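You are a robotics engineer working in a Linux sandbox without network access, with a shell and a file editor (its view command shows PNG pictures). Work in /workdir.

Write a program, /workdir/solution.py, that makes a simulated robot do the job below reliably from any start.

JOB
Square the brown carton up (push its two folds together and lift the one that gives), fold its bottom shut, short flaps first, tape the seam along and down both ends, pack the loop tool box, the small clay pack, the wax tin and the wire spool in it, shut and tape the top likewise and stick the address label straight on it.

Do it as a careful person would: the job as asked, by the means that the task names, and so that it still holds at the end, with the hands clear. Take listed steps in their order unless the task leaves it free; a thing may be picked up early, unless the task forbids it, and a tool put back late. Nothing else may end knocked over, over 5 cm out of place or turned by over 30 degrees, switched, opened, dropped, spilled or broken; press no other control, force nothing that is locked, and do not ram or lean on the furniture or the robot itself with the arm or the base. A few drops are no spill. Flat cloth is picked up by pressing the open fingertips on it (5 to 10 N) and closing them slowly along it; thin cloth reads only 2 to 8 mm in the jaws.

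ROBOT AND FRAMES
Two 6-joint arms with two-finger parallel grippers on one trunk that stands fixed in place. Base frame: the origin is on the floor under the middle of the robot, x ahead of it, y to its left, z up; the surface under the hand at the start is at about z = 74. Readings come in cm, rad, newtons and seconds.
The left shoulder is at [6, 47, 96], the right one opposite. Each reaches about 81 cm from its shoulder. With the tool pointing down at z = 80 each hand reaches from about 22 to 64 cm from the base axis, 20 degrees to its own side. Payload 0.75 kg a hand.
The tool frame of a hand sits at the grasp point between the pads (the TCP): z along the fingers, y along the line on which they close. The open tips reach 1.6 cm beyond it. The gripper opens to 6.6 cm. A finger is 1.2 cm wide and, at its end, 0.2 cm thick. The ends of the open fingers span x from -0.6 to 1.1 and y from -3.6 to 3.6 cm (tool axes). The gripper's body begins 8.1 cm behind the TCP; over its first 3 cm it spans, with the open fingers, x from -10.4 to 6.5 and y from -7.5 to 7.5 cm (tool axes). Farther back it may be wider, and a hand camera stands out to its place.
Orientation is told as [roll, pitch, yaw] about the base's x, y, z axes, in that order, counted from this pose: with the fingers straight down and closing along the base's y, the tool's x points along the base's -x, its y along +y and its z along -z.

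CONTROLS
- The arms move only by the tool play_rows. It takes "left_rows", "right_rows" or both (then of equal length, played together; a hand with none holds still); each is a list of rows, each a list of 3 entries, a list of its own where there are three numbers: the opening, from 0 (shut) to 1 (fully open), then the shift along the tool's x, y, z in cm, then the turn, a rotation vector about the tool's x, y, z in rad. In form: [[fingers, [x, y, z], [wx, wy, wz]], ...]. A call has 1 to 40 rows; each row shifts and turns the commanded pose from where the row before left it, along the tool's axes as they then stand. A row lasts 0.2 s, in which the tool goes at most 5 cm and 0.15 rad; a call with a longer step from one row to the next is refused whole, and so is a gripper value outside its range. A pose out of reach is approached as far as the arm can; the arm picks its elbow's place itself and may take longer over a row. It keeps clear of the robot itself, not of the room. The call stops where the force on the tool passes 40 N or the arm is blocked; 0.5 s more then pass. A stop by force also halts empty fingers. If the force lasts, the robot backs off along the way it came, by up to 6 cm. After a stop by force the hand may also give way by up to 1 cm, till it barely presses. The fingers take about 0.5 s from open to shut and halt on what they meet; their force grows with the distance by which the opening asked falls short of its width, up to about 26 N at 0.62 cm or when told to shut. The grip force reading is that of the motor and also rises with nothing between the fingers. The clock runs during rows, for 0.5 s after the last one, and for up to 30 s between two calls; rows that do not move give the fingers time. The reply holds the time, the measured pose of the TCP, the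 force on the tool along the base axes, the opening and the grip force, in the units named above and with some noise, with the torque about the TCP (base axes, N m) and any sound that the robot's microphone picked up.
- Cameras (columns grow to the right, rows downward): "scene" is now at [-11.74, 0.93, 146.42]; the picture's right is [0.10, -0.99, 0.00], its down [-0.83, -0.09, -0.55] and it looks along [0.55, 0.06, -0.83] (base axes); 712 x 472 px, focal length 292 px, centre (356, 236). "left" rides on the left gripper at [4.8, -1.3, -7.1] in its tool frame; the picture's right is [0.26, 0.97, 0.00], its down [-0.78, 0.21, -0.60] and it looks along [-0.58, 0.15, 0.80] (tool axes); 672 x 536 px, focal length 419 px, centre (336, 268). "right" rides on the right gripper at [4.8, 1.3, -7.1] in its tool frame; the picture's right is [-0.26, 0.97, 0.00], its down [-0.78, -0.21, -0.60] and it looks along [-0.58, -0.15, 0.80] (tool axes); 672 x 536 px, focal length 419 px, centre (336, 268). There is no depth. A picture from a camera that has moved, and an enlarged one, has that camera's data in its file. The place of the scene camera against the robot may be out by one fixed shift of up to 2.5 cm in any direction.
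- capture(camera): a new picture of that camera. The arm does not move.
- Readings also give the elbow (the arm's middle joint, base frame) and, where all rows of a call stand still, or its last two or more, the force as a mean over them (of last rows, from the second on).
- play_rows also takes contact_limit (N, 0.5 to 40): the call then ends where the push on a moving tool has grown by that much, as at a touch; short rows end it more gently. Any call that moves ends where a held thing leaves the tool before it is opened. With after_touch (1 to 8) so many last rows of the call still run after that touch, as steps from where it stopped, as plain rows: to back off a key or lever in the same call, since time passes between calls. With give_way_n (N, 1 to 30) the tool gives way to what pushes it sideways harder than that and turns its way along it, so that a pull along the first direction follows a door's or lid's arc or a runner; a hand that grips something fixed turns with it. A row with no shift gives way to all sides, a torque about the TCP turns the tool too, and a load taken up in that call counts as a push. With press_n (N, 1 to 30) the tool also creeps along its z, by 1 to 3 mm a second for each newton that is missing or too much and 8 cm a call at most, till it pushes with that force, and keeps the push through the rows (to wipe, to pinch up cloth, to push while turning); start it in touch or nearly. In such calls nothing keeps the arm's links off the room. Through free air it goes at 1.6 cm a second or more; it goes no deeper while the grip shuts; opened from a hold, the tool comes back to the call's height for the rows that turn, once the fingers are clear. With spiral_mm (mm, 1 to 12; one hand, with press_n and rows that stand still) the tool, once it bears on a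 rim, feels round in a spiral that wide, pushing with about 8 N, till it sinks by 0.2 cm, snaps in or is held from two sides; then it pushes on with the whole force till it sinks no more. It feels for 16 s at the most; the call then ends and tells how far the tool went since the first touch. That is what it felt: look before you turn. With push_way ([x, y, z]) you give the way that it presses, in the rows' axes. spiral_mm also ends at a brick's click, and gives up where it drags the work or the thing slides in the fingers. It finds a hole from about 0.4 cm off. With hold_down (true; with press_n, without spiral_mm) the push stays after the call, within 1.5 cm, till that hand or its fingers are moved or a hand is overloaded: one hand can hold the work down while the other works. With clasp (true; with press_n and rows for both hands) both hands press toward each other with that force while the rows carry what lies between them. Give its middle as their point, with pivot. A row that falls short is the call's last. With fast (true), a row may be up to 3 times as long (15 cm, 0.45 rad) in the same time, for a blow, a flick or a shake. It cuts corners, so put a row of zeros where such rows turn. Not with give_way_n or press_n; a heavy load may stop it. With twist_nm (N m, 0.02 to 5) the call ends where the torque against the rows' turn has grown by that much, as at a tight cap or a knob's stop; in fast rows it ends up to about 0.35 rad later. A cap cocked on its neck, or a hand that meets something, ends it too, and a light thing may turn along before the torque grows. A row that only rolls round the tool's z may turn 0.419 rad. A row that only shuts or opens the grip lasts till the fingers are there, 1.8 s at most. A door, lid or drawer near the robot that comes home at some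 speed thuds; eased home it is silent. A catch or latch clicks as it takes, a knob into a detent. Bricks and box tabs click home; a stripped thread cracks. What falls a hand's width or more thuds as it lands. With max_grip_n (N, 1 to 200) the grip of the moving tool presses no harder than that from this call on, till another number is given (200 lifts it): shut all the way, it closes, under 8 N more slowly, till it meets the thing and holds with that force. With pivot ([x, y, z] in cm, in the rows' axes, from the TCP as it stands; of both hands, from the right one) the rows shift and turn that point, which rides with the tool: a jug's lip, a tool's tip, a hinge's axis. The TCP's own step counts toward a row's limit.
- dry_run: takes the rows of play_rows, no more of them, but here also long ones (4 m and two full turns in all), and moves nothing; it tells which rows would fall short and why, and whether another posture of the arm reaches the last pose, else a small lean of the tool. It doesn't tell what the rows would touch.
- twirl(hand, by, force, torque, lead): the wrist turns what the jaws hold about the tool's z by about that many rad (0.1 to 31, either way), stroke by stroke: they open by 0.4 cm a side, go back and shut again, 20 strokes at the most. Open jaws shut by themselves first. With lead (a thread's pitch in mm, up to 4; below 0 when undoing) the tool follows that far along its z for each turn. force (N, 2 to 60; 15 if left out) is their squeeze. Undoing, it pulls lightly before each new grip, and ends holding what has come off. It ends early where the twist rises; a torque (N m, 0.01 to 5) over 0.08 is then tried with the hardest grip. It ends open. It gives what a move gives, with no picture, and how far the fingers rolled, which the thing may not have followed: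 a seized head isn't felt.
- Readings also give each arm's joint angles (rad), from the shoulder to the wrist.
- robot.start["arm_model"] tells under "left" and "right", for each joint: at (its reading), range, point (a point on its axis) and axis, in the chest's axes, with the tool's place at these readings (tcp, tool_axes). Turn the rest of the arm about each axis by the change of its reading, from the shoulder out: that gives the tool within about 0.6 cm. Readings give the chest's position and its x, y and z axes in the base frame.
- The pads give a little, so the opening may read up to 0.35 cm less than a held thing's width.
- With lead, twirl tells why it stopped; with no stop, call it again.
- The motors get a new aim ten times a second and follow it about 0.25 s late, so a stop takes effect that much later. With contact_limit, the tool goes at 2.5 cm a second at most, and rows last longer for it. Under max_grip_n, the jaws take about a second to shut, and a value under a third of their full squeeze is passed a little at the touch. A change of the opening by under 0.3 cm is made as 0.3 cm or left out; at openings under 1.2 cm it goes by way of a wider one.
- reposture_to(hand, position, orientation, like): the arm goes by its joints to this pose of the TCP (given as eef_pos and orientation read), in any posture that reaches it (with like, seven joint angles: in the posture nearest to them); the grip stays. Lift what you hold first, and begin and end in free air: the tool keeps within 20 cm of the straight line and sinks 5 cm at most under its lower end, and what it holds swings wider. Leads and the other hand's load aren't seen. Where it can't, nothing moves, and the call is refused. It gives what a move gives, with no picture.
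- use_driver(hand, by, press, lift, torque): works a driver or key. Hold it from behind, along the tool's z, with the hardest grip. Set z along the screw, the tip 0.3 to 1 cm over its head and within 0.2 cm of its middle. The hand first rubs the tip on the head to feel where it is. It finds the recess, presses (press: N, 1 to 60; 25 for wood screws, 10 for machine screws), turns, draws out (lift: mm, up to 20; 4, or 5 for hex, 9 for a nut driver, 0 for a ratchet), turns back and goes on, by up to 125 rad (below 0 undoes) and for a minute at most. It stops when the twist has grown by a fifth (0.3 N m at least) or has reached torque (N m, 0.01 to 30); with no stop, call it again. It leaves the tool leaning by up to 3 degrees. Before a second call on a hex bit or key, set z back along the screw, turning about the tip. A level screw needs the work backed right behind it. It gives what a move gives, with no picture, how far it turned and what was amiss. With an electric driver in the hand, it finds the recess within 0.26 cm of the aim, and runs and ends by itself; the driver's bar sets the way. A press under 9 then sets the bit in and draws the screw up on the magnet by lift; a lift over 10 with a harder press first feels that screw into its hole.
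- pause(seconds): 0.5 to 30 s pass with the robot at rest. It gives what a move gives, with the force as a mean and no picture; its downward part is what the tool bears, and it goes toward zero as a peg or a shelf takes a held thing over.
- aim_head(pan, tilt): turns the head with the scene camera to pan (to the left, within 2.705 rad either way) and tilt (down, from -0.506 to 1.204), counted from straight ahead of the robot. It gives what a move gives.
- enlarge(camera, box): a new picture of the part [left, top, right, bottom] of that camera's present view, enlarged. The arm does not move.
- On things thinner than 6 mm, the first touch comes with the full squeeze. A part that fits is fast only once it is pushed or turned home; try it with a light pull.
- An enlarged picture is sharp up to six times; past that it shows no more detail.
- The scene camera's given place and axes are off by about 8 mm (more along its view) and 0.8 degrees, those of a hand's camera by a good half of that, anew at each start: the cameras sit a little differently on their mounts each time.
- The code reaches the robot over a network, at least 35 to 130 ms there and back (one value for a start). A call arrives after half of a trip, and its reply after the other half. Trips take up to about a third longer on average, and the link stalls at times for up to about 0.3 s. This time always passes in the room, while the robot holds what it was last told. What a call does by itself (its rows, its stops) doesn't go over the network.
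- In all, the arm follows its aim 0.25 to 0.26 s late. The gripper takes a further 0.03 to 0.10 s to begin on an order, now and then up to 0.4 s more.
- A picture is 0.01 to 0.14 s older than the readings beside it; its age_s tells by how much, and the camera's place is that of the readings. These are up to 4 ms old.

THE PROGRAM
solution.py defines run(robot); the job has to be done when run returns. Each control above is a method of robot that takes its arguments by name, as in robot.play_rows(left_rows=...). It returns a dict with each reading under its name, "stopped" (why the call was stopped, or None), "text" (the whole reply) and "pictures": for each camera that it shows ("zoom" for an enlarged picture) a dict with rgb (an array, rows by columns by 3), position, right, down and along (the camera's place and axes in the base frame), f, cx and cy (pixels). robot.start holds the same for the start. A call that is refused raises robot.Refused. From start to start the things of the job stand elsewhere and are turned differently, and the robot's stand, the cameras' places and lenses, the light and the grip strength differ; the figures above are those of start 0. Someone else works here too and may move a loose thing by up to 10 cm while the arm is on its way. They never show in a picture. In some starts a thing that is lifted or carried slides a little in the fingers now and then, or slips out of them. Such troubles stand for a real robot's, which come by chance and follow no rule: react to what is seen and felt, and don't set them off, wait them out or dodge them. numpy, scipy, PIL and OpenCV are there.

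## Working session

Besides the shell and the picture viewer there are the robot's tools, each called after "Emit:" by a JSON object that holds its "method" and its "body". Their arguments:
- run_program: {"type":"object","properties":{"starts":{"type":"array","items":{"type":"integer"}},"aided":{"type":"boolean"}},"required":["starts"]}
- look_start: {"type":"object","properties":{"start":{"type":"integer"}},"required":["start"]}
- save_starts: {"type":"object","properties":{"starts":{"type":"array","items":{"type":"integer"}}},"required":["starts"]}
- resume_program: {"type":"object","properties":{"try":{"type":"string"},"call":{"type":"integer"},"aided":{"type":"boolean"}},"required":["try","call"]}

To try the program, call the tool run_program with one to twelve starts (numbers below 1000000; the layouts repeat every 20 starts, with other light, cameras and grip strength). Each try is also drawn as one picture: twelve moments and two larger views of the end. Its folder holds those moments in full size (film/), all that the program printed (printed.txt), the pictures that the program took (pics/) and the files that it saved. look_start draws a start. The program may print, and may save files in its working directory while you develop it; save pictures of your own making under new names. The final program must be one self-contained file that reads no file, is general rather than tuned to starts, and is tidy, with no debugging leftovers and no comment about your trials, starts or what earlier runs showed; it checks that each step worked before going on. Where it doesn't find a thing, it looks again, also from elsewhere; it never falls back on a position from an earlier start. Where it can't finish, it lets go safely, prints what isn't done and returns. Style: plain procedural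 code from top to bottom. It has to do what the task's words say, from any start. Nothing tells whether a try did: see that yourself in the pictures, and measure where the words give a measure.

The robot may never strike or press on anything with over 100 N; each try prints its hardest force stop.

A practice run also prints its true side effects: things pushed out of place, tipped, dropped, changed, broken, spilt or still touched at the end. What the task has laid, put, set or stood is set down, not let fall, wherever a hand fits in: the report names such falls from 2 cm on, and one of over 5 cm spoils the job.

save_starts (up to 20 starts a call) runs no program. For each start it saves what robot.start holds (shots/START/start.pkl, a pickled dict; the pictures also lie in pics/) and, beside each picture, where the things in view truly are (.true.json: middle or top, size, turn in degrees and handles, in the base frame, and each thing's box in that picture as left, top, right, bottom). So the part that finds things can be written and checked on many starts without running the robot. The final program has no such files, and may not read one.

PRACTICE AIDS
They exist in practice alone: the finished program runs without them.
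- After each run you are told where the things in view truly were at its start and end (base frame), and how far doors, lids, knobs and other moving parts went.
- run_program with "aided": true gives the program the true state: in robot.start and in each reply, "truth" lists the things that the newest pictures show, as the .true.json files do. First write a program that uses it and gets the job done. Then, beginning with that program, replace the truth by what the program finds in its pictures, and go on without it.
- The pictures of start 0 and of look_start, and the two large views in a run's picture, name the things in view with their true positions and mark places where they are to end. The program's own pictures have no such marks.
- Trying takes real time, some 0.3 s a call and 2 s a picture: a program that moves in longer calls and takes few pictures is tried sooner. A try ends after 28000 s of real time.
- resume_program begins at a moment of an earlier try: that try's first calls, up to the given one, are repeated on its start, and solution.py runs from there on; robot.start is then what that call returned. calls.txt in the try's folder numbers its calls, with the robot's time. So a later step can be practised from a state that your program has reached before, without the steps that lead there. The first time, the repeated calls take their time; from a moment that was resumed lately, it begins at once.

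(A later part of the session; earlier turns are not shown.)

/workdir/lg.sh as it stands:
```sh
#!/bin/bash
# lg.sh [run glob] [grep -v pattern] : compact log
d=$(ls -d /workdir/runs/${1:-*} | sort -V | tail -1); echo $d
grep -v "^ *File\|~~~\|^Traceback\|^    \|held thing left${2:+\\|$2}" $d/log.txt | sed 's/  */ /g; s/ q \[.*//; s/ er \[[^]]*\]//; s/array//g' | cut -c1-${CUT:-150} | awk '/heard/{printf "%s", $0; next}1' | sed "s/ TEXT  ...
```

Emit:
{"method": "run_program", "body": {"starts": [20,21,22,23,24,25,26,27,28,29], "aided": true}}

```text
start 20: the program ran to its end; ended at 964 s after 441 calls; force stops 0; side effects: none; picture: runs/108_start20/film.png
truly, at the start (base frame, cm): brown carton middle [50.0, -3.0, 74.2], turned -110.0 degrees; loop tool box middle [46.4, 32.8, 75.2], turned 85.0 degrees; brown carton inside top [46.0, -1.6, 81.8], turned -110.0 degrees; small clay pack middle [29.3, 13.8, 75.6], turned 82.0 degrees; wax tin middle [46.7, 15.9, 75.3], turned -165.0 degrees; wire spool middle [64.1, 35.3, 75.7], turned 173.0 degrees; address label middle [60.9, 23.7, 81.5], turned -104.0 degrees; brown carton back bottom flap middle [36.8, -14.3, 75.1], turned to 0.0 degrees (shut 90.0, open 0.0); brown carton front bottom flap middle [41.8, -0.2, 74.2], turned to 0.0 degrees (shut 90.0, open 0.0); brown carton left bottom flap middle [43.4, 3.0, 74.8], turned to 0.0 degrees (shut 90.0, open 0.0); brown carton back wall middle [45.0, -17.2, 75.1], turned to 178.0 degrees (shut 90.0, open 0.0); lid middle [46.0, 52.5, 84.6], turned -90.0 degrees; brown carton left wall middle [51.1, 0.3, 74.8], turned to 2.0 degrees (shut 90.0, open 0.0); label feeder middle [63.5, 23.1, 77.7], turned -104.0 degrees; brown carton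 back top flap middle [53.1, -20.1, 75.1], turned to 0.0 degrees (shut 90.0, open 0.0); shellac tub middle [46.0, 52.5, 79.4], turned -90.0 degrees
truly, at the end (base frame, cm): brown carton middle [19.8, -12.4, 85.7], turned -81.0 degrees; loop tool box middle [46.4, 32.8, 75.2], turned 85.0 degrees; brown carton inside top [27.2, -11.2, 90.3], turned -81.0 degrees; small clay pack middle [33.7, 31.2, 75.6], turned 179.0 degrees; wax tin middle [46.7, 15.9, 75.3], turned -165.0 degrees; wire spool middle [64.1, 35.3, 75.7], turned 173.0 degrees; address label middle [60.9, 23.7, 81.5], turned -104.0 degrees; brown carton right wall middle [29.2, -22.6, 86.2], turned to 87.4 degrees (shut 90.0, open 0.0); brown carton left wall middle [25.8, -0.5, 86.0], turned to 87.4 degrees (shut 90.0, open 0.0); brown carton left bottom flap middle [26.0, -4.3, 90.1], turned to 95.9 degrees (shut 90.0, open 0.0); brown carton right bottom flap middle [28.6, -18.9, 89.8], turned to 102.0 degrees (shut 90.0, open 0.0); brown carton back bottom flap middle [31.1, -11.3, 91.1], turned to 90.5 degrees (shut 90.0, open 0.0); brown carton left top flap middle [26.2, -0.5, 77.8], turned to 0.4 degrees (shut 90.0, open 0.0); brown carton front bottom flap middle [23.4, -11.8, 90.7], turned to 90.3 degrees (shut 90.0, open 0.0); brown carton back wall middle [35.1, -10.7, 86.5], turned to 92.6 degrees (shut 90.0, open 0.0); brown carton back top flap middle [35.5, -10.7, 77.8], turned to -0.3 degrees (shut 90.0, open 0.0)
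truly, parts that move: brown carton back bottom flap turns from 90 (shut) to 0 (open) degrees: 0 at the start, -25.5 to 90.7 on the way, 90.5 at the end; brown carton front bottom flap turns from 90 (shut) to 0 (open) degrees: 0 at the start, -25.6 to 90.5 on the way, 90.3 at the end; brown carton left bottom flap turns from 90 (shut) to 0 (open) degrees: 0 at the start, 0 to 161.4 on the way, 95.9 at the end; brown carton back wall turns from 90 (shut) to 0 (open) degrees: 178 at the start, 45 to 178 on the way, 92.6 at the end; brown carton left wall turns from 90 (shut) to 0 (open) degrees: 2 at the start, 2 to 135 on the way, 87.4 at the end; brown carton back top flap turns from 90 (shut) to 0 (open) degrees: 0 at the start, -2 to 1.4 on the way, -0.3 at the end; brown carton front top flap turns from 90 (shut) to 0 (open) degrees: 0 at the start, -1.4 to 3.2 on the way, -1.3 at the end; brown carton right bottom flap turns from 90 (shut) to 0 (open) degrees: -0 at the start, -1 to 172 on the way, 102 at the end
FAILED turn it over

start 21: the program ran to its end; ended at 1000 s after 476 calls; force stops 0; side effects: none; picture: runs/108_start21/film.png
truly, at the start (base frame, cm): brown carton middle [46.1, -10.1, 74.2], turned -80.0 degrees; loop tool box middle [43.2, 26.8, 75.2], turned 101.0 degrees; brown carton inside top [42.0, -10.9, 81.8], turned -80.0 degrees; small clay pack middle [36.1, 14.3, 75.6], turned -170.0 degrees; wax tin middle [32.1, 5.7, 75.3], turned -168.0 degrees; wire spool middle [56.7, 23.4, 75.7], turned 171.0 degrees; address label middle [59.7, 6.8, 81.5], turned -80.0 degrees; brown carton front bottom flap middle [37.6, -11.6, 74.2], turned to 0.0 degrees (shut 90.0, open 0.0); brown carton left bottom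 flap middle [37.4, -8.1, 74.8], turned to 0.0 degrees (shut 90.0, open 0.0); brown carton back bottom flap middle [40.2, -26.4, 75.1], turned to 0.0 degrees (shut 90.0, open 0.0); brown carton left wall middle [45.5, -6.7, 74.8], turned to 2.0 degrees (shut 90.0, open 0.0); brown carton back wall middle [48.7, -24.9, 75.1], turned to 178.0 degrees (shut 90.0, open 0.0); brown carton front top flap middle [54.6, -8.7, 74.2], turned to 0.0 degrees (shut 90.0, open 0.0); brown carton left top flap middle [53.6, -5.3, 74.8], turned to 0.0 degrees (shut 90.0, open 0.0); brown carton back top flap middle [57.2, -23.4, 75.1], turned to 0.0 degrees (shut 90.0, open 0.0); lid middle [46.0, 42.5, 84.6], turned -90.0 degrees
truly, at the end (base frame, cm): brown carton middle [26.5, -13.3, 86.4], turned -77.0 degrees; loop tool box middle [43.2, 26.8, 75.2], turned 101.0 degrees; brown carton inside top [33.9, -11.5, 90.6], turned -77.0 degrees; small clay pack middle [48.7, 15.4, 75.6], turned 39.0 degrees; wax tin middle [32.1, 23.3, 75.3], turned 152.0 degrees; wire spool middle [56.7, 23.4, 75.7], turned 171.0 degrees; address label middle [59.7, 6.8, 81.5], turned -80.0 degrees; lid middle [46.0, 42.5, 84.6], turned -90.0 degrees; lid middle [46.0, -72.0, 84.6], turned -90.0 degrees; shellac tub middle [46.0, 42.5, 79.4], turned -90.0 degrees; clay slip tub middle [46.0, -72.0, 79.4], turned -90.0 degrees; brown carton right wall middle [36.6, -22.6, 86.4], turned to 88.3 degrees (shut 90.0, open 0.0); brown carton right bottom flap middle [35.8, -18.9, 90.5], turned to 94.9 degrees (shut 90.0, open 0.0)
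truly, parts that move: brown carton front bottom flap turns from 90 (shut) to 0 (open) degrees: 0 at the start, -25.4 to 90.4 on the way, 90.3 at the end; brown carton left bottom flap turns from 90 (shut) to 0 (open) degrees: 0 at the start, 0 to 156.8 on the way, 92 at the end; brown carton back bottom flap turns from 90 (shut) to 0 (open) degrees: 0 at the start, -24.9 to 90.5 on the way, 90.5 at the end; brown carton left wall turns from 90 (shut) to 0 (open) degrees: 2 at the start, 2 to 135 on the way, 88.3 at the end; brown carton back wall turns from 90 (shut) to 0 (open) degrees: 178 at the start, 45 to 178 on the way, 91.7 at the end; brown carton front top flap turns from 90 (shut) to 0 (open) degrees: 0 at the start, 0 to 2.4 on the way, 0.1 at the end; brown carton left top flap turns from 90 (shut) to 0 (open) degrees: 0 at the start, -0.4 to 0.3 on the way, 0.3 at the end; brown carton back top flap turns from 90 (shut) to 0 (open) degrees: 0 at the start, -3.4 to 2.3 on the way, 0.1 at the end
While trying to tape the bottom: the roller has snagged
FAILED tape the bottom

start 22: the program ran to its end; ended at 1164 s after 584 calls; force stops 1, the hardest at 40 N; side effects: kit carton is still touched; picture: runs/108_start22/film.png
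truly, at the start (base frame, cm): brown carton middle [50.0, -13.1, 74.2], turned -114.0 degrees; loop tool box middle [50.3, 21.0, 75.2], turned 1.0 degrees; brown carton inside top [46.1, -11.4, 81.8], turned -114.0 degrees; small clay pack middle [46.2, 11.0, 75.6], turned 69.0 degrees; wax tin middle [44.5, 29.7, 75.3], turned -152.0 degrees; wire spool middle [63.4, 33.4, 75.7], turned -176.0 degrees; address label middle [63.4, 15.1, 81.5], turned -78.0 degrees; brown carton front bottom flap middle [42.1, -9.6, 74.2], turned to 0.0 degrees (shut 90.0, open 0.0); brown carton left bottom flap middle [43.9, -6.5, 74.8], turned to 0.0 degrees (shut 90.0, open 0.0); brown carton back bottom flap middle [36.0, -23.3, 75.1], turned to 0.0 degrees (shut 90.0, open 0.0); brown carton left wall middle [51.4, -9.9, 74.8], turned to 2.0 degrees (shut 90.0, open 0.0); brown carton back wall middle [43.9, -26.8, 75.1], turned to 178.0 degrees (shut 90.0, open 0.0); lid middle [51.0, 42.5, 84.6], turned -90.0 degrees; brown carton left top flap middle [58.9, -13.2, 74.8], turned to 0.0 degrees (shut 90.0, open 0.0); brown carton front top flap middle [57.9, -16.6, 74.2], turned to 0.0 degrees (shut 90.0, open 0.0); shellac tub middle [51.0, 42.5, 79.4], turned -90.0 degrees
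truly, at the end (base frame, cm): brown carton middle [19.6, -12.4, 82.3], turned -83.0 degrees; loop tool box middle [50.3, 21.0, 75.2], turned 1.0 degrees; brown carton inside top [25.0, -11.4, 89.1], turned -83.0 degrees; small clay pack middle [36.8, 27.0, 75.6], turned -80.0 degrees; wax tin middle [44.5, 29.7, 75.3], turned -152.0 degrees; wire spool middle [63.4, 33.4, 75.7], turned -176.0 degrees; address label middle [63.4, 15.1, 81.5], turned -78.0 degrees; lid middle [51.0, 42.5, 84.6], turned -90.0 degrees; lid middle [51.0, -72.0, 84.6], turned -90.0 degrees; brown carton right wall middle [28.1, -22.7, 85.8], turned to 88.1 degrees (shut 90.0, open 0.0); brown carton right bottom flap middle [26.3, -19.0, 89.0], turned to 101.8 degrees (shut 90.0, open 0.0); shellac tub middle [51.0, 42.5, 79.4], turned -90.0 degrees; clay slip tub middle [51.0, -72.0, 79.4], turned -90.0 degrees
truly, parts that move: brown carton front bottom flap turns from 90 (shut) to 0 (open) degrees: 0 at the start, -25 to 89.3 on the way, 89 at the end; brown carton left bottom flap turns from 90 (shut) to 0 (open) degrees: 0 at the start, 0 to 155.8 on the way, 93.9 at the end; brown carton back bottom flap turns from 90 (shut) to 0 (open) degrees: 0 at the start, -24.7 to 90.8 on the way, 90.4 at the end; brown carton left wall turns from 90 (shut) to 0 (open) degrees: 2 at the start, 2 to 135 on the way, 88.1 at the end; brown carton back wall turns from 90 (shut) to 0 (open) degrees: 178 at the start, 45 to 178 on the way, 91.9 at the end; brown carton left top flap turns from 90 (shut) to 0 (open) degrees: 0 at the start, 0 to 4.7 on the way, 0.3 at the end; brown carton front top flap turns from 90 (shut) to 0 (open) degrees: 0 at the start, -1.5 to 2.6 on the way, -1.4 at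 the end; brown carton back top flap turns from 90 (shut) to 0 (open) degrees: 0 at the start, -1.2 to 1 on the way, -1.2 at the end
While trying to square the carton up: stopped in row 17 (right hand): the force on the tool passed its limit at 40 N (the readings are from after the stop); the commanded pose is now the measured one
While trying to turn it over: the carton was not found
While trying to turn it over: the carton was not found
While trying to turn it over: the carton was not found
While trying to turn it over: the carton was not found
While trying to turn it over: the carton was not found
FAILED turn it over

start 23: the program ran to its end; ended at 853 s after 433 calls; force stops 1, the hardest at 40 N; side effects: kit gun is still touched; picture: runs/108_start23/film.png
truly, at the start (base frame, cm): brown carton middle [45.1, -12.6, 74.2], turned -91.0 degrees; loop tool box middle [35.9, 27.5, 75.2], turned 18.0 degrees; brown carton inside top [40.9, -12.6, 81.8], turned -91.0 degrees; small clay pack middle [49.7, 19.0, 75.6], turned 4.0 degrees; wax tin middle [47.8, 9.2, 75.3], turned 6.0 degrees; wire spool middle [40.6, 11.6, 75.7], turned -81.0 degrees; address label middle [62.2, 13.9, 81.5], turned -90.0 degrees; brown carton left bottom flap middle [36.9, -9.0, 74.8], turned to 0.0 degrees (shut 90.0, open 0.0); brown carton front bottom flap middle [36.5, -12.5, 74.2], turned to 0.0 degrees (shut 90.0, open 0.0); brown carton back bottom flap middle [36.3, -27.5, 75.1], turned to 0.0 degrees (shut 90.0, open 0.0); brown carton left wall middle [45.2, -9.1, 74.8], turned to 2.0 degrees (shut 90.0, open 0.0); brown carton back wall middle [45.0, -27.6, 75.1], turned to 178.0 degrees (shut 90.0, open 0.0); lid middle [46.0, 42.5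, 84.6], turned -90.0 degrees; brown carton left top flap middle [53.4, -9.2, 74.8], turned to 0.0 degrees (shut 90.0, open 0.0); brown carton front top flap middle [53.8, -12.7, 74.2], turned to 0.0 degrees (shut 90.0, open 0.0); brown carton back top flap middle [53.6, -27.7, 75.1], turned to 0.0 degrees (shut 90.0, open 0.0)
truly, at the end (base frame, cm): brown carton middle [38.8, -32.6, 86.4], turned -27.0 degrees; loop tool box middle [35.9, 27.5, 75.2], turned 18.0 degrees; brown carton inside top [42.3, -25.8, 90.6], turned -27.0 degrees; small clay pack middle [49.7, 19.0, 75.6], turned 4.0 degrees; wax tin middle [47.9, 10.2, 75.3], turned 10.0 degrees; wire spool middle [50.7, 27.5, 75.7], turned -40.0 degrees; address label middle [62.2, 13.9, 81.5], turned -90.0 degrees; lid middle [46.0, 42.5, 84.6], turned -90.0 degrees; brown carton front bottom flap middle [40.5, -29.3, 91.2], turned to 90.4 degrees (shut 90.0, open 0.0); lid middle [46.0, -72.0, 84.6], turned -90.0 degrees; shellac tub middle [46.0, 42.5, 79.4], turned -90.0 degrees; brown carton left bottom flap middle [35.9, -22.7, 90.4], turned to 96.6 degrees (shut 90.0, open 0.0); clay slip tub middle [46.0, -72.0, 79.4], turned -90.0 degrees; brown carton front top flap middle [38.8, -32.6, 77.8], turned to 0.4 degrees (shut 90.0, open 0.0); brown carton back bottom flap middle [44.6, -22.7, 91.2], turned to 90.3 degrees (shut 90.0, open 0.0); brown carton left wall middle [32.7, -20.8, 86.4], turned to 87.5 degrees (shut 90.0, open 0.0)
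truly, parts that move: brown carton left bottom flap turns from 90 (shut) to 0 (open) degrees: 0 at the start, -0.1 to 162.1 on the way, 96.6 at the end; brown carton front bottom flap turns from 90 (shut) to 0 (open) degrees: 0 at the start, -27 to 90.5 on the way, 90.4 at the end; brown carton back bottom flap turns from 90 (shut) to 0 (open) degrees: 0 at the start, -25.7 to 90.4 on the way, 90.3 at the end; brown carton left wall turns from 90 (shut) to 0 (open) degrees: 2 at the start, 2 to 135 on the way, 87.5 at the end; brown carton back wall turns from 90 (shut) to 0 (open) degrees: 178 at the start, 45 to 178 on the way, 92.5 at the end; brown carton left top flap turns from 90 (shut) to 0 (open) degrees: 0 at the start, 0 to 1.4 on the way, 1 at the end; brown carton front top flap turns from 90 (shut) to 0 (open) degrees: 0 at the start, -1.5 to 3.3 on the way, 0.4 at the end; brown carton back top flap turns from 90 (shut) to 0 (open) degrees: 0 at the start, -7.3 to 6.8 on the way, -0.1 at the end
While trying to fold the bottom's short flaps: the carton is not as it should be
While trying to tape the bottom: stopped in row 4 (right hand): the force on the tool passed its limit at 40 N (the readings are from after the stop); the commanded pose is now the measured one
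While trying to tape the bottom: the tape gun was not found
While trying to tape the bottom: the tape gun was not found
FAILED tape the bottom

start 24: the program ran to its end; ended at 327 s after 185 calls; force stops 0; side effects: none; picture: runs/108_start24/film.png
truly, at the start (base frame, cm): loop tool box middle [40.3, 20.0, 75.2], turned 6.0 degrees; brown carton inside top [32.8, -15.0, 81.8], turned -68.0 degrees; small clay pack middle [42.4, 32.2, 75.6], turned -3.0 degrees; wax tin middle [33.5, 11.7, 75.3], turned 110.0 degrees; wire spool middle [32.1, 27.7, 75.7], turned 2.0 degrees; address label middle [58.5, 19.2, 81.5], turned -104.0 degrees; brown carton left wall middle [35.4, -10.2, 74.8], turned to 2.0 degrees (shut 90.0, open 0.0); brown carton left top flap middle [43.0, -7.1, 74.8], turned to 0.0 degrees (shut 90.0, open 0.0); brown carton front top flap middle [44.7, -10.2, 74.2], turned to 0.0 degrees (shut 90.0, open 0.0); brown carton left bottom flap middle [27.8, -13.3, 74.8], turned to 0.0 degrees (shut 90.0, open 0.0); brown carton front bottom flap middle [28.7, -16.7, 74.2], turned to 0.0 degrees (shut 90.0, open 0.0); brown carton back wall middle [42.4, -27.3, 75.1], turned to 178.0 degrees (shut 90.0, open 0.0); brown carton back top flap middle [50.4, -24.0, 75.1], turned to 0.0 degrees (shut 90.0, open 0.0); brown carton back bottom flap middle [34.4, -30.6, 75.1], turned to 0.0 degrees (shut 90.0, open 0.0); lid middle [46.0, 42.5, 84.6], turned -90.0 degrees; shellac tub middle [46.0, 42.5, 79.4], turned -90.0 degrees
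truly, at the end (base frame, cm): brown carton middle [36.7, -13.4, 74.2], turned -68.0 degrees; loop tool box middle [40.3, 20.0, 75.2], turned 6.0 degrees; brown carton inside top [32.8, -15.0, 81.8], turned -68.0 degrees; small clay pack middle [42.4, 32.2, 75.6], turned -3.0 degrees; wax tin middle [33.5, 11.7, 75.3], turned 110.0 degrees; wire spool middle [32.1, 27.7, 75.7], turned 2.0 degrees; address label middle [58.5, 19.2, 81.5], turned -104.0 degrees; lid middle [46.0, 42.5, 84.6], turned -90.0 degrees; lid middle [46.0, -72.0, 84.6], turned -90.0 degrees; shellac tub middle [46.0, 42.5, 79.4], turned -90.0 degrees; clay slip tub middle [46.0, -72.0, 79.4], turned -90.0 degrees; red tape gun middle [48.4, -48.3, 76.9], turned 5.0 degrees; brown carton right bottom flap middle [36.1, -33.7, 74.4], turned to -0.0 degrees (shut 90.0, open 0.0); brown carton back bottom flap middle [34.4, -30.6, 75.1], turned to 0.0 degrees (shut 90.0, open 0.0)
truly, parts that move: brown carton left wall turns from 90 (shut) to 0 (open) degrees: 2 at the start, 2 to 2 on the way, 2 at the end; brown carton left top flap turns from 90 (shut) to 0 (open) degrees: 0 at the start, 0 to 0 on the way, 0 at the end; brown carton front top flap turns from 90 (shut) to 0 (open) degrees: 0 at the start, 0 to 0 on the way, 0 at the end; brown carton left bottom flap turns from 90 (shut) to 0 (open) degrees: 0 at the start, 0 to 0 on the way, 0 at the end; brown carton front bottom flap turns from 90 (shut) to 0 (open) degrees: 0 at the start, 0 to 0 on the way, 0 at the end; brown carton back wall turns from 90 (shut) to 0 (open) degrees: 178 at the start, 178 to 178 on the way, 178 at the end; brown carton back top flap turns from 90 (shut) to 0 (open) degrees: 0 at the start, 0 to 0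 on the way, 0 at the end; brown carton back bottom flap turns from 90 (shut) to 0 (open) degrees: 0 at the start, 0 to 0 on the way, 0 at the end
While trying to calibrate on the flat carton: a pose is out of reach of the right hand
While trying to calibrate on the flat carton: a pose is out of reach of the right hand
While trying to calibrate on the flat carton: a pose is out of reach of the right hand
FAILED calibrate on the flat carton

start 25: the program ran to its end; ended at 934 s after 472 calls; force stops 0; side effects: kit carton is still touched; picture: runs/108_start25/film.png
truly, at the start (base frame, cm): brown carton middle [38.8, -6.3, 74.2], turned -69.0 degrees; loop tool box middle [42.8, 19.3, 75.2], turned -95.0 degrees; brown carton inside top [34.8, -7.8, 81.8], turned -69.0 degrees; small clay pack middle [29.7, 13.9, 75.6], turned 61.0 degrees; wax tin middle [33.9, 30.1, 75.3], turned -60.0 degrees; wire spool middle [53.4, 39.9, 75.7], turned 54.0 degrees; address label middle [54.7, 15.0, 81.5], turned -67.0 degrees; lid middle [41.0, 47.5, 84.6], turned -90.0 degrees; shellac tub middle [41.0, 47.5, 79.4], turned -90.0 degrees; brown carton left bottom flap middle [29.8, -6.0, 74.8], turned to 0.0 degrees (shut 90.0, open 0.0); brown carton left wall middle [37.5, -3.0, 74.8], turned to 2.0 degrees (shut 90.0, open 0.0); brown carton front bottom flap middle [30.7, -9.5, 74.2], turned to 0.0 degrees (shut 90.0, open 0.0); label feeder middle [57.0, 16.0, 77.7], turned -67.0 degrees; brown carton left top flap middle [45.2, 0.0, 74.8], turned to 0.0 degrees (shut 90.0, open 0.0); brown carton front top flap middle [46.8, -3.1, 74.2], turned to 0.0 degrees (shut 90.0, open 0.0); brown carton back bottom flap middle [36.2, -23.4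, 75.1], turned to 0.0 degrees (shut 90.0, open 0.0)
truly, at the end (base frame, cm): brown carton middle [18.8, -11.9, 83.1], turned -84.0 degrees; loop tool box middle [42.8, 19.7, 75.2], turned -94.0 degrees; brown carton inside top [21.8, -11.6, 91.4], turned -84.0 degrees; small clay pack middle [28.5, 37.5, 75.6], turned 41.0 degrees; wax tin middle [33.9, 30.1, 75.3], turned -60.0 degrees; wire spool middle [53.4, 39.9, 75.7], turned 54.0 degrees; address label middle [54.7, 15.0, 81.5], turned -67.0 degrees; lid middle [41.0, 47.5, 84.6], turned -90.0 degrees; lid middle [41.0, -67.0, 84.6], turned -90.0 degrees; shellac tub middle [41.0, 47.5, 79.4], turned -90.0 degrees; clay slip tub middle [41.0, -67.0, 79.4], turned -90.0 degrees; brown carton right wall middle [25.7, -22.5, 88.3], turned to 89.2 degrees (shut 90.0, open 0.0); brown carton right bottom flap middle [22.9, -19.1, 91.0], turned to 102.4 degrees (shut 90.0, open 0.0); red tape gun middle [45.3, -42.8, 76.9], turned 4.0 degrees
truly, parts that move: brown carton left bottom flap turns from 90 (shut) to 0 (open) degrees: 0 at the start, 0 to 166.6 on the way, 100.9 at the end; brown carton left wall turns from 90 (shut) to 0 (open) degrees: 2 at the start, 2 to 135 on the way, 89.2 at the end; brown carton front bottom flap turns from 90 (shut) to 0 (open) degrees: 0 at the start, -25.1 to 91 on the way, 90.6 at the end; brown carton left top flap turns from 90 (shut) to 0 (open) degrees: 0 at the start, 0 to 0.9 on the way, 0.8 at the end; brown carton front top flap turns from 90 (shut) to 0 (open) degrees: 0 at the start, 0 to 8.7 on the way, 2.5 at the end; brown carton back bottom flap turns from 90 (shut) to 0 (open) degrees: 0 at the start, -25.8 to 91 on the way, 90.7 at the end; brown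 carton back wall turns from 90 (shut) to 0 (open) degrees: 178 at the start, 45 to 178 on the way, 90.8 at the end; brown carton back top flap turns from 90 (shut) to 0 (open) degrees: 0 at the start, -1.8 to 1.7 on the way, 0.2 at the end
While trying to turn it over: the carton was not found
While trying to turn it over: the carton was not found
While trying to turn it over: the carton was not found
While trying to turn it over: the carton was not found
While trying to turn it over: the carton was not found
FAILED turn it over

start 26: the program ran to its end; ended at 830 s after 405 calls; force stops 1, the hardest at 40 N; side effects: none; picture: runs/108_start26/film.png
truly, at the start (base frame, cm): brown carton middle [43.0, -10.7, 74.2], turned -80.0 degrees; loop tool box middle [42.2, 18.3, 75.2], turned 100.0 degrees; brown carton inside top [38.9, -11.4, 81.8], turned -80.0 degrees; small clay pack middle [31.9, 14.1, 75.6], turned -54.0 degrees; wax tin middle [39.5, 36.2, 75.3], turned -137.0 degrees; wire spool middle [30.4, 30.6, 75.7], turned 36.0 degrees; address label middle [55.0, 20.1, 81.5], turned -83.0 degrees; lid middle [41.0, 47.5, 84.6], turned -90.0 degrees; label feeder middle [57.6, 20.4, 77.7], turned -83.0 degrees; shellac tub middle [41.0, 47.5, 79.4], turned -90.0 degrees; brown carton left bottom flap middle [34.3, -8.7, 74.8], turned to 0.0 degrees (shut 90.0, open 0.0); brown carton front bottom flap middle [34.5, -12.2, 74.2], turned to 0.0 degrees (shut 90.0, open 0.0); brown carton left wall middle [42.4, -7.2, 74.8], turned to 2.0 degrees (shut 90.0, open 0.0); brown carton left top flap middle [50.5, -5.8, 74.8], turned to 0.0 degrees (shut 90.0, open 0.0); brown carton back bottom flap middle [37.1, -27.0,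 75.1], turned to 0.0 degrees (shut 90.0, open 0.0); brown carton front top flap middle [51.5, -9.2, 74.2], turned to 0.0 degrees (shut 90.0, open 0.0)
truly, at the end (base frame, cm): brown carton middle [34.8, -48.1, 86.4], turned -54.0 degrees; loop tool box middle [42.2, 18.8, 75.2], turned 100.0 degrees; brown carton inside top [41.0, -43.6, 90.6], turned -54.0 degrees; small clay pack middle [50.5, 33.4, 75.6], turned -141.0 degrees; wax tin middle [39.5, 36.2, 75.3], turned -137.0 degrees; wire spool middle [30.4, 30.6, 75.7], turned 36.0 degrees; address label middle [55.0, 20.1, 81.5], turned -83.0 degrees; brown carton front bottom flap middle [37.9, -45.9, 91.2], turned to 90.8 degrees (shut 90.0, open 0.0); brown carton left bottom flap middle [36.7, -37.7, 90.3], turned to 98.5 degrees (shut 90.0, open 0.0); brown carton right bottom flap middle [45.5, -49.6, 90.3], turned to 98.3 degrees (shut 90.0, open 0.0); lid middle [41.0, 47.5, 84.6], turned -90.0 degrees; brown carton back bottom flap middle [44.3, -41.5, 91.2], turned to 90.7 degrees (shut 90.0, open 0.0); lid middle [41.0, -67.0, 84.6], turned -90.0 degrees; brown carton left wall middle [34.5, -34.6, 86.4], turned to 89.2 degrees (shut 90.0, open 0.0); brown carton right wall middle [47.7, -52.7, 86.4], turned to 89.2 degrees (shut 90.0, open 0.0); brown carton front top flap middle [34.9, -48.1, 77.8], turned to 1.0 degrees (shut 90.0, open 0.0)
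truly, parts that move: brown carton left bottom flap turns from 90 (shut) to 0 (open) degrees: 0 at the start, 0 to 161.6 on the way, 98.5 at the end; brown carton front bottom flap turns from 90 (shut) to 0 (open) degrees: 0 at the start, -24.9 to 90.8 on the way, 90.8 at the end; brown carton left wall turns from 90 (shut) to 0 (open) degrees: 2 at the start, 2 to 135 on the way, 89.2 at the end; brown carton left top flap turns from 90 (shut) to 0 (open) degrees: 0 at the start, 0 to 1.4 on the way, 0.8 at the end; brown carton back bottom flap turns from 90 (shut) to 0 (open) degrees: 0 at the start, -26.8 to 90.8 on the way, 90.7 at the end; brown carton front top flap turns from 90 (shut) to 0 (open) degrees: 0 at the start, -0.9 to 1.8 on the way, 1 at the end; brown carton back wall turns from 90 (shut) to 0 (open) degrees: 178 at the start, 45 to 178 on the way, 90.8 at the end; brown carton back top flap turns from 90 (shut) to 0 (open) degrees: 0 at the start, -8.2 to 7.6 on the way, 0.3 at the end
While trying to tape the bottom: stopped in row 4 (right hand): the force on the tool passed its limit at 40 N (the readings are from after the stop); the commanded pose is now the measured one
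While trying to tape the bottom: the carton was not found
While trying to tape the bottom: the carton was not found
FAILED tape the bottom

start 27: the program ran to its end; ended at 1099 s after 536 calls; force stops 0; side effects: none; picture: runs/108_start27/film.png
truly, at the start (base frame, cm): brown carton middle [40.6, -8.0, 74.2], turned -65.0 degrees; loop tool box middle [40.3, 17.1, 75.2], turned -104.0 degrees; brown carton inside top [36.8, -9.8, 81.8], turned -65.0 degrees; small clay pack middle [50.1, 35.9, 75.6], turned -172.0 degrees; wax tin middle [29.6, 9.2, 75.3], turned 97.0 degrees; wire spool middle [30.0, 25.2, 75.7], turned -90.0 degrees; address label middle [53.6, 18.6, 81.5], turned -54.0 degrees; label feeder middle [55.7, 20.1, 77.7], turned -54.0 degrees; brown carton left bottom flap middle [31.7, -8.3, 74.8], turned to 0.0 degrees (shut 90.0, open 0.0); brown carton front bottom flap middle [32.8, -11.7, 74.2], turned to 0.0 degrees (shut 90.0, open 0.0); lid middle [41.0, 47.5, 84.6], turned -90.0 degrees; brown carton left wall middle [39.1, -4.8, 74.8], turned to 2.0 degrees (shut 90.0, open 0.0); brown carton left top flap middle [46.6, -1.4, 74.8], turned to 0.0 degrees (shut 90.0, open 0.0); shellac tub middle [41.0, 47.5, 79.4], turned -90.0 degrees; brown carton back bottom flap middle [39.1, -25.3, 75.1], turned to 0.0 degrees (shut 90.0, open 0.0); brown carton front top flap middle [48.4, -4.4, 74.2], turned to 0.0 degrees (shut 90.0, open 0.0)
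truly, at the end (base frame, cm): brown carton middle [25.3, -11.8, 86.4], turned -79.0 degrees; loop tool box middle [41.5, 20.7, 75.2], turned -99.0 degrees; brown carton inside top [32.8, -10.4, 90.6], turned -79.0 degrees; small clay pack middle [50.1, 35.9, 75.6], turned -172.0 degrees; wax tin middle [37.3, 31.6, 75.3], turned 156.0 degrees; wire spool middle [30.0, 25.2, 75.7], turned -90.0 degrees; address label middle [53.6, 18.6, 81.5], turned -54.0 degrees; lid middle [41.0, 47.5, 84.6], turned -90.0 degrees; lid middle [41.0, -67.0, 84.6], turned -90.0 degrees; shellac tub middle [41.0, 47.5, 79.4], turned -90.0 degrees; clay slip tub middle [41.0, -67.0, 79.4], turned -90.0 degrees; brown carton right wall middle [35.0, -21.7, 86.4], turned to 87.5 degrees (shut 90.0, open 0.0); brown carton right bottom flap middle [34.4, -17.9, 90.6], turned to 93.2 degrees (shut 90.0, open 0.0); red tape gun middle [49.5, -42.5, 76.9], turned 5.0 degrees
truly, parts that move: brown carton left bottom flap turns from 90 (shut) to 0 (open) degrees: 0 at the start, 0 to 162.4 on the way, 94.6 at the end; brown carton front bottom flap turns from 90 (shut) to 0 (open) degrees: 0 at the start, -25.4 to 90.4 on the way, 90.3 at the end; brown carton left wall turns from 90 (shut) to 0 (open) degrees: 2 at the start, 2 to 135 on the way, 87.5 at the end; brown carton left top flap turns from 90 (shut) to 0 (open) degrees: 0 at the start, 0 to 0 on the way, -0 at the end; brown carton back bottom flap turns from 90 (shut) to 0 (open) degrees: 0 at the start, -26.5 to 90.4 on the way, 90.4 at the end; brown carton front top flap turns from 90 (shut) to 0 (open) degrees: 0 at the start, -0.9 to 2 on the way, 0.8 at the end; brown carton back wall turns from 90 (shut) to 0 (open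) degrees: 178 at the start, 45 to 178 on the way, 92.5 at the end; brown carton back top flap turns from 90 (shut) to 0 (open) degrees: 0 at the start, -1.7 to 2.6 on the way, 0.5 at the end
FAILED tape the bottom

start 28: the program ran to its end; ended at 1179 s after 634 calls; force stops 0; side effects: kit carton is still touched; picture: runs/108_start28/film.png
truly, at the start (base frame, cm): brown carton middle [40.3, -16.3, 74.2], turned -86.0 degrees; loop tool box middle [48.5, 5.4, 75.2], turned 103.0 degrees; brown carton inside top [36.1, -16.6, 81.8], turned -86.0 degrees; small clay pack middle [30.3, 6.2, 75.6], turned -55.0 degrees; wax tin middle [55.2, 26.5, 75.3], turned -163.0 degrees; wire spool middle [44.1, 20.2, 75.7], turned -122.0 degrees; address label middle [57.2, 7.3, 81.5], turned -95.0 degrees; brown carton left bottom flap middle [31.8, -13.4, 74.8], turned to 0.0 degrees (shut 90.0, open 0.0); brown carton front bottom flap middle [31.7, -16.9, 74.2], turned to 0.0 degrees (shut 90.0, open 0.0); brown carton left wall middle [40.1, -12.8, 74.8], turned to 2.0 degrees (shut 90.0, open 0.0); brown carton back bottom flap middle [32.9, -31.9, 75.1], turned to 0.0 degrees (shut 90.0, open 0.0); brown carton left top flap middle [48.3, -12.2, 74.8], turned to 0.0 degrees (shut 90.0, open 0.0); lid middle [41.0, 37.5, 84.6], turned -90.0 degrees; brown carton front top flap middle [48.9, -15.6, 74.2], turned to 0.0 degrees (shut 90.0, open 0.0); brown carton back wall middle [41.5, -31.2, 75.1], turned to 178.0 degrees (shut 90.0, open 0.0); brown carton back top flap middle [50.1, -30.6, 75.1], turned to 0.0 degrees (shut 90.0, open 0.0)
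truly, at the end (base frame, cm): brown carton middle [19.0, -12.4, 83.1], turned -84.0 degrees; loop tool box middle [42.1, 13.6, 75.2], turned 160.0 degrees; brown carton inside top [21.8, -12.1, 91.4], turned -84.0 degrees; small clay pack middle [29.9, 23.6, 75.6], turned 180.0 degrees; wax tin middle [55.2, 26.5, 75.3], turned -163.0 degrees; wire spool middle [44.1, 20.2, 75.7], turned -122.0 degrees; address label middle [57.2, 7.3, 81.5], turned -95.0 degrees; lid middle [41.0, 37.5, 84.6], turned -90.0 degrees; lid middle [41.0, -77.0, 84.6], turned -90.0 degrees; brown carton right wall middle [25.8, -23.0, 88.2], turned to 89.2 degrees (shut 90.0, open 0.0); shellac tub middle [41.0, 37.5, 79.4], turned -90.0 degrees; red tape gun middle [45.1, -53.0, 76.9], turned 7.0 degrees; brown carton right bottom flap middle [23.0, -19.5, 91.0], turned to 101.8 degrees (shut 90.0, open 0.0); clay slip tub middle [41.0, -77.0, 79.4], turned -90.0 degrees
truly, parts that move: brown carton left bottom flap turns from 90 (shut) to 0 (open) degrees: 0 at the start, 0 to 161.8 on the way, 94.4 at the end; brown carton front bottom flap turns from 90 (shut) to 0 (open) degrees: 0 at the start, -25.9 to 90.8 on the way, 90.3 at the end; brown carton left wall turns from 90 (shut) to 0 (open) degrees: 2 at the start, 2 to 135 on the way, 89.2 at the end; brown carton back bottom flap turns from 90 (shut) to 0 (open) degrees: 0 at the start, -25.9 to 91 on the way, 90.6 at the end; brown carton left top flap turns from 90 (shut) to 0 (open) degrees: 0 at the start, 0 to 0 on the way, 0 at the end; brown carton front top flap turns from 90 (shut) to 0 (open) degrees: 0 at the start, 0 to 2.6 on the way, 2.6 at the end; brown carton back wall turns from 90 (shut) to 0 (open) degrees: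 178 at the start, 45 to 178 on the way, 90.8 at the end; brown carton back top flap turns from 90 (shut) to 0 (open) degrees: 0 at the start, -2.6 to 4.2 on the way, 0 at the end
While trying to calibrate on the flat carton: a pose is out of reach of the right hand
While trying to calibrate on the flat carton: a pose is out of reach of the right hand
While trying to turn it over: the carton was not found
While trying to turn it over: the carton was not found
While trying to turn it over: the carton was not found
While trying to turn it over: the carton was not found
While trying to turn it over: the carton was not found
FAILED turn it over

start 29: the program ran to its end; ended at 315 s after 187 calls; force stops 0; side effects: none; picture: runs/108_start29/film.png
truly, at the start (base frame, cm): brown carton middle [37.6, -11.7, 74.2], turned -76.0 degrees; loop tool box middle [33.8, 10.9, 75.2], turned 12.0 degrees; brown carton inside top [33.6, -12.7, 81.8], turned -76.0 degrees; small clay pack middle [58.3, 37.4, 75.6], turned -20.0 degrees; wax tin middle [38.6, 20.4, 75.3], turned 109.0 degrees; wire spool middle [34.5, 31.1, 75.7], turned 176.0 degrees; address label middle [49.4, 16.7, 81.5], turned -65.0 degrees; brown carton left wall middle [36.8, -8.3, 74.8], turned to 2.0 degrees (shut 90.0, open 0.0); brown carton left bottom flap middle [28.8, -10.2, 74.8], turned to 0.0 degrees (shut 90.0, open 0.0); brown carton left top flap middle [44.8, -6.3, 74.8], turned to 0.0 degrees (shut 90.0, open 0.0); brown carton front bottom flap middle [29.3, -13.7, 74.2], turned to 0.0 degrees (shut 90.0, open 0.0); brown carton front top flap middle [46.0, -9.6, 74.2], turned to 0.0 degrees (shut 90.0, open 0.0); label feeder middle [51.8, 17.8, 77.7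], turned -65.0 degrees; brown carton back wall middle [41.2, -26.2, 75.1], turned to 178.0 degrees (shut 90.0, open 0.0); brown carton back bottom flap middle [32.8, -28.3, 75.1], turned to 0.0 degrees (shut 90.0, open 0.0); brown carton back top flap middle [49.6, -24.2, 75.1], turned to 0.0 degrees (shut 90.0, open 0.0)
truly, at the end (base frame, cm): brown carton middle [37.6, -11.7, 74.2], turned -76.0 degrees; loop tool box middle [33.8, 10.9, 75.2], turned 12.0 degrees; brown carton inside top [33.6, -12.7, 81.8], turned -76.0 degrees; small clay pack middle [58.3, 37.4, 75.6], turned -20.0 degrees; wax tin middle [38.6, 20.4, 75.3], turned 109.0 degrees; wire spool middle [34.5, 31.1, 75.7], turned 176.0 degrees; address label middle [49.4, 16.7, 81.5], turned -65.0 degrees; brown carton back bottom flap middle [32.8, -28.3, 75.1], turned to 0.0 degrees (shut 90.0, open 0.0); brown carton right bottom flap middle [34.0, -31.6, 74.4], turned to -0.0 degrees (shut 90.0, open 0.0); lid middle [41.0, 47.5, 84.6], turned -90.0 degrees; brown carton back wall middle [41.2, -26.2, 75.1], turned to 178.0 degrees (shut 90.0, open 0.0); red tape gun middle [43.4, -43.3, 76.9], turned 5.0 degrees; brown carton front bottom flap middle [29.3, -13.7, 74.2], turned to 0.0 degrees (shut 90.0, open 0.0); shellac tub middle [41.0, 47.5, 79.4], turned -90.0 degrees; brown carton left bottom flap middle [28.8, -10.2, 74.8], turned to 0.0 degrees (shut 90.0, open 0.0); lid middle [41.0, -67.0, 84.6], turned -90.0 degrees
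truly, parts that move: brown carton left wall turns from 90 (shut) to 0 (open) degrees: 2 at the start, 2 to 2 on the way, 2 at the end; brown carton left bottom flap turns from 90 (shut) to 0 (open) degrees: 0 at the start, 0 to 0 on the way, 0 at the end; brown carton left top flap turns from 90 (shut) to 0 (open) degrees: 0 at the start, 0 to 0 on the way, 0 at the end; brown carton front bottom flap turns from 90 (shut) to 0 (open) degrees: 0 at the start, 0 to 0 on the way, 0 at the end; brown carton front top flap turns from 90 (shut) to 0 (open) degrees: 0 at the start, 0 to 0 on the way, 0 at the end; brown carton back wall turns from 90 (shut) to 0 (open) degrees: 178 at the start, 178 to 178 on the way, 178 at the end; brown carton back bottom flap turns from 90 (shut) to 0 (open) degrees: 0 at the start, 0 to 0 on the way, 0 at the end; brown carton back top flap turns from 90 (shut) to 0 (open) degrees: 0 at the start, 0 to 0 on the way, 0 at the end
While trying to calibrate on the flat carton: a pose is out of reach of the right hand
While trying to calibrate on the flat carton: a pose is out of reach of the right hand
While trying to calibrate on the flat carton: a pose is out of reach of the right hand
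FAILED calibrate on the flat carton
```

```bash
cd /workdir; tail -70 /tmp/mem.log | awk 'NR%12==0' | cut -c1-100; TAIL=14 CUT=220 ./lg.sh 108_start24; TAIL=32 ./lg.sh 108_start25
```

```text
19:13:42 Mem: 3984 1108 2371 13 734 2876 0.25 0.29 0.17 2/162 3547
19:19:42 Mem: 3984 1107 2471 13 638 2877 0.22 0.23 0.18 2/159 3619
19:25:42 Mem: 3984 662 2979 13 577 3322 0.35 0.28 0.20 2/142 3755
19:31:43 Mem: 3984 278 3780 13 99 3706 0.00 0.08 0.13 2/125 3863
19:37:43 Mem: 3984 275 3793 13 79 3709 0.00 0.02 0.08 1/125 3935
/workdir/runs/108_start24
[50] at l tip [ 24.5 54.9 108.3] e [-0.2 -0.1 -0.2] F [2. 0. 0.] w 6.59
[50] at r tip [ 16.4 -48.5 93.4] e [-8.6 -9. 0.3] F [2. 1. 5.] w 6.55
where swing:227 < gather_views:241 < calibrate:291 < get_bearings:21
 [110] TEXT ["right hand out of reach, approached as far as the arm can: row 12 (row 12: the arm would meet the robot's body; short by 0.7 cm and 0.07 rad)"]
[111] MISHAP a pose is out of reach of the right hand
[111] at l tip [ 24.8 55. 108.3] e [ 0.1 -0. -0.1] F [0. 0. 0.] w 6.59
[111] at r tip [ 16.3 -48.4 93.6] e [-8.8 -9. 0.4] F [2. 1. 3.] w 6.55
where swing:227 < gather_views:241 < calibrate:291 < get_bearings:21
 [171] TEXT ["right hand out of reach, approached as far as the arm can: row 24 (row 24: the arm would meet the robot's body; short by 0.6 cm and 0.105 rad)"]
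[172] MISHAP a pose is out of reach of the right hand
[172] at l tip [ 24.5 54.9 108.2] e [-0.3 -0.1 -0.2] F [2. 0. 1.] w 6.59
[172] at r tip [ 11.2 -40.7 94.1] e [-12.3 -1.8 0.6] F [-1. -0. 2.] w 6.59
where swing:227 < gather_views:241 < calibrate:291 < get_bearings:21
== FAILED 0 calibrate on the flat carton tries 3 call 185 t 326.9
/workdir/runs/108_start25
[382] carton [ 25.9 -11.5 5. 0. 90. 90. 90. 90. ] 0.41 0.86 rb102 rt0
[385] carton [ 25.9 -11.5 5. 0. 90. 90. 90. 90. ] 0.44 0.86 rb102 rt0
[389] carton [ 25.4 -10.8 5.4 1.9 90. 90. 90. 90. ] 0.19 0.95 rb102 rt0
[389] MISHAP the carton was not found
[389] at l tip [ 24.7 55.1 108.4] e [-0. 0.1 -0. ] F [3. 1. 3.] w 4.93
[389] at r tip [ 24.5 -55. 108.3] e [-0.2 0. -0.2] F [ 1. -0. 1.] w 6.58
where look_for:89 < look_at_carton:117 < find_stance:292 < turn_over:297
[403] note stances [67.1 60. 57. ]
[406] carton [ 25.9 -11.5 5. 0. 90. 90. 90. 90. ] 0.41 0.86 rb102 rt0
[409] carton [ 25.9 -11.5 5. 0. 90. 90. 90. 90. ] 0.44 0.86 rb102 rt0
[413] carton [ 26.4 -10.7 4.6 1.7 90. 90. 90. 90. ] 0.16 0.89 rb102 rt0
[413] MISHAP the carton was not found
[413] at l tip [ 24.9 54.8 108.4] e [ 0.2 -0.2 -0. ] F [4. 1. 4.] w 6.59
[413] at r tip [ 25. -55.1 108.7] e [ 0.2 -0.1 0.3] F [-0. -0. -0.] w 6.58
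where look_for:89 < look_at_carton:117 < find_stance:292 < turn_over:297
[427] note stances [67.6 60.1 57. ]
[430] carton [ 25.9 -11.5 5. 0. 90. 90. 90. 90. ] 0.42 0.86 rb102 rt0
[433] carton [ 25.9 -11.6 5. 0. 90. 90. 90. 90. ] 0.44 0.86 rb102 rt0
[437] carton [ 26.2 -10.8 2.6 2.8 90. 90. 90. 90. ] 0.15 0.91 rb102 rt0
[437] MISHAP the carton was not found
[437] at l tip [ 24.7 55.1 108.4] e [-0.1 0.1 -0. ] F [4. 2. 3.] w 6.59
[437] at r tip [ 24.6 -55. 108.2] e [-0.1 0. -0.2] F [-1. -1. 1.] w 6.58
where look_for:89 < look_at_carton:117 < find_stance:292 < turn_over:297
[451] note stances [67.5 60.1 55.5]
[454] carton [ 25.9 -11.5 5. 0. 90. 90. 90. 90. ] 0.41 0.86 rb102 rt0
[457] carton [ 25.9 -11.6 5. 0.2 90. 90. 90. 90. ] 0.44 0.86 rb102 rt0
[461] carton [ 26.4 -10.7 5.2 1.7 90. 90. 90. 90. ] 0.16 0.89 rb102 rt0
[461] MISHAP the carton was not found
[461] at l tip [ 24.8 55. 108.4] e [ 0.1 -0. -0.1] F [3. 2. 3.] w 6.59
[461] at r tip [ 24.9 -55. 108.8] e [0.2 0. 0.4] F [ 0. -0. 0.] w 6.58
where look_for:89 < look_at_carton:117 < find_stance:292 < turn_over:297
== FAILED 8 turn it over tries 6 call 472 t 934.2
```

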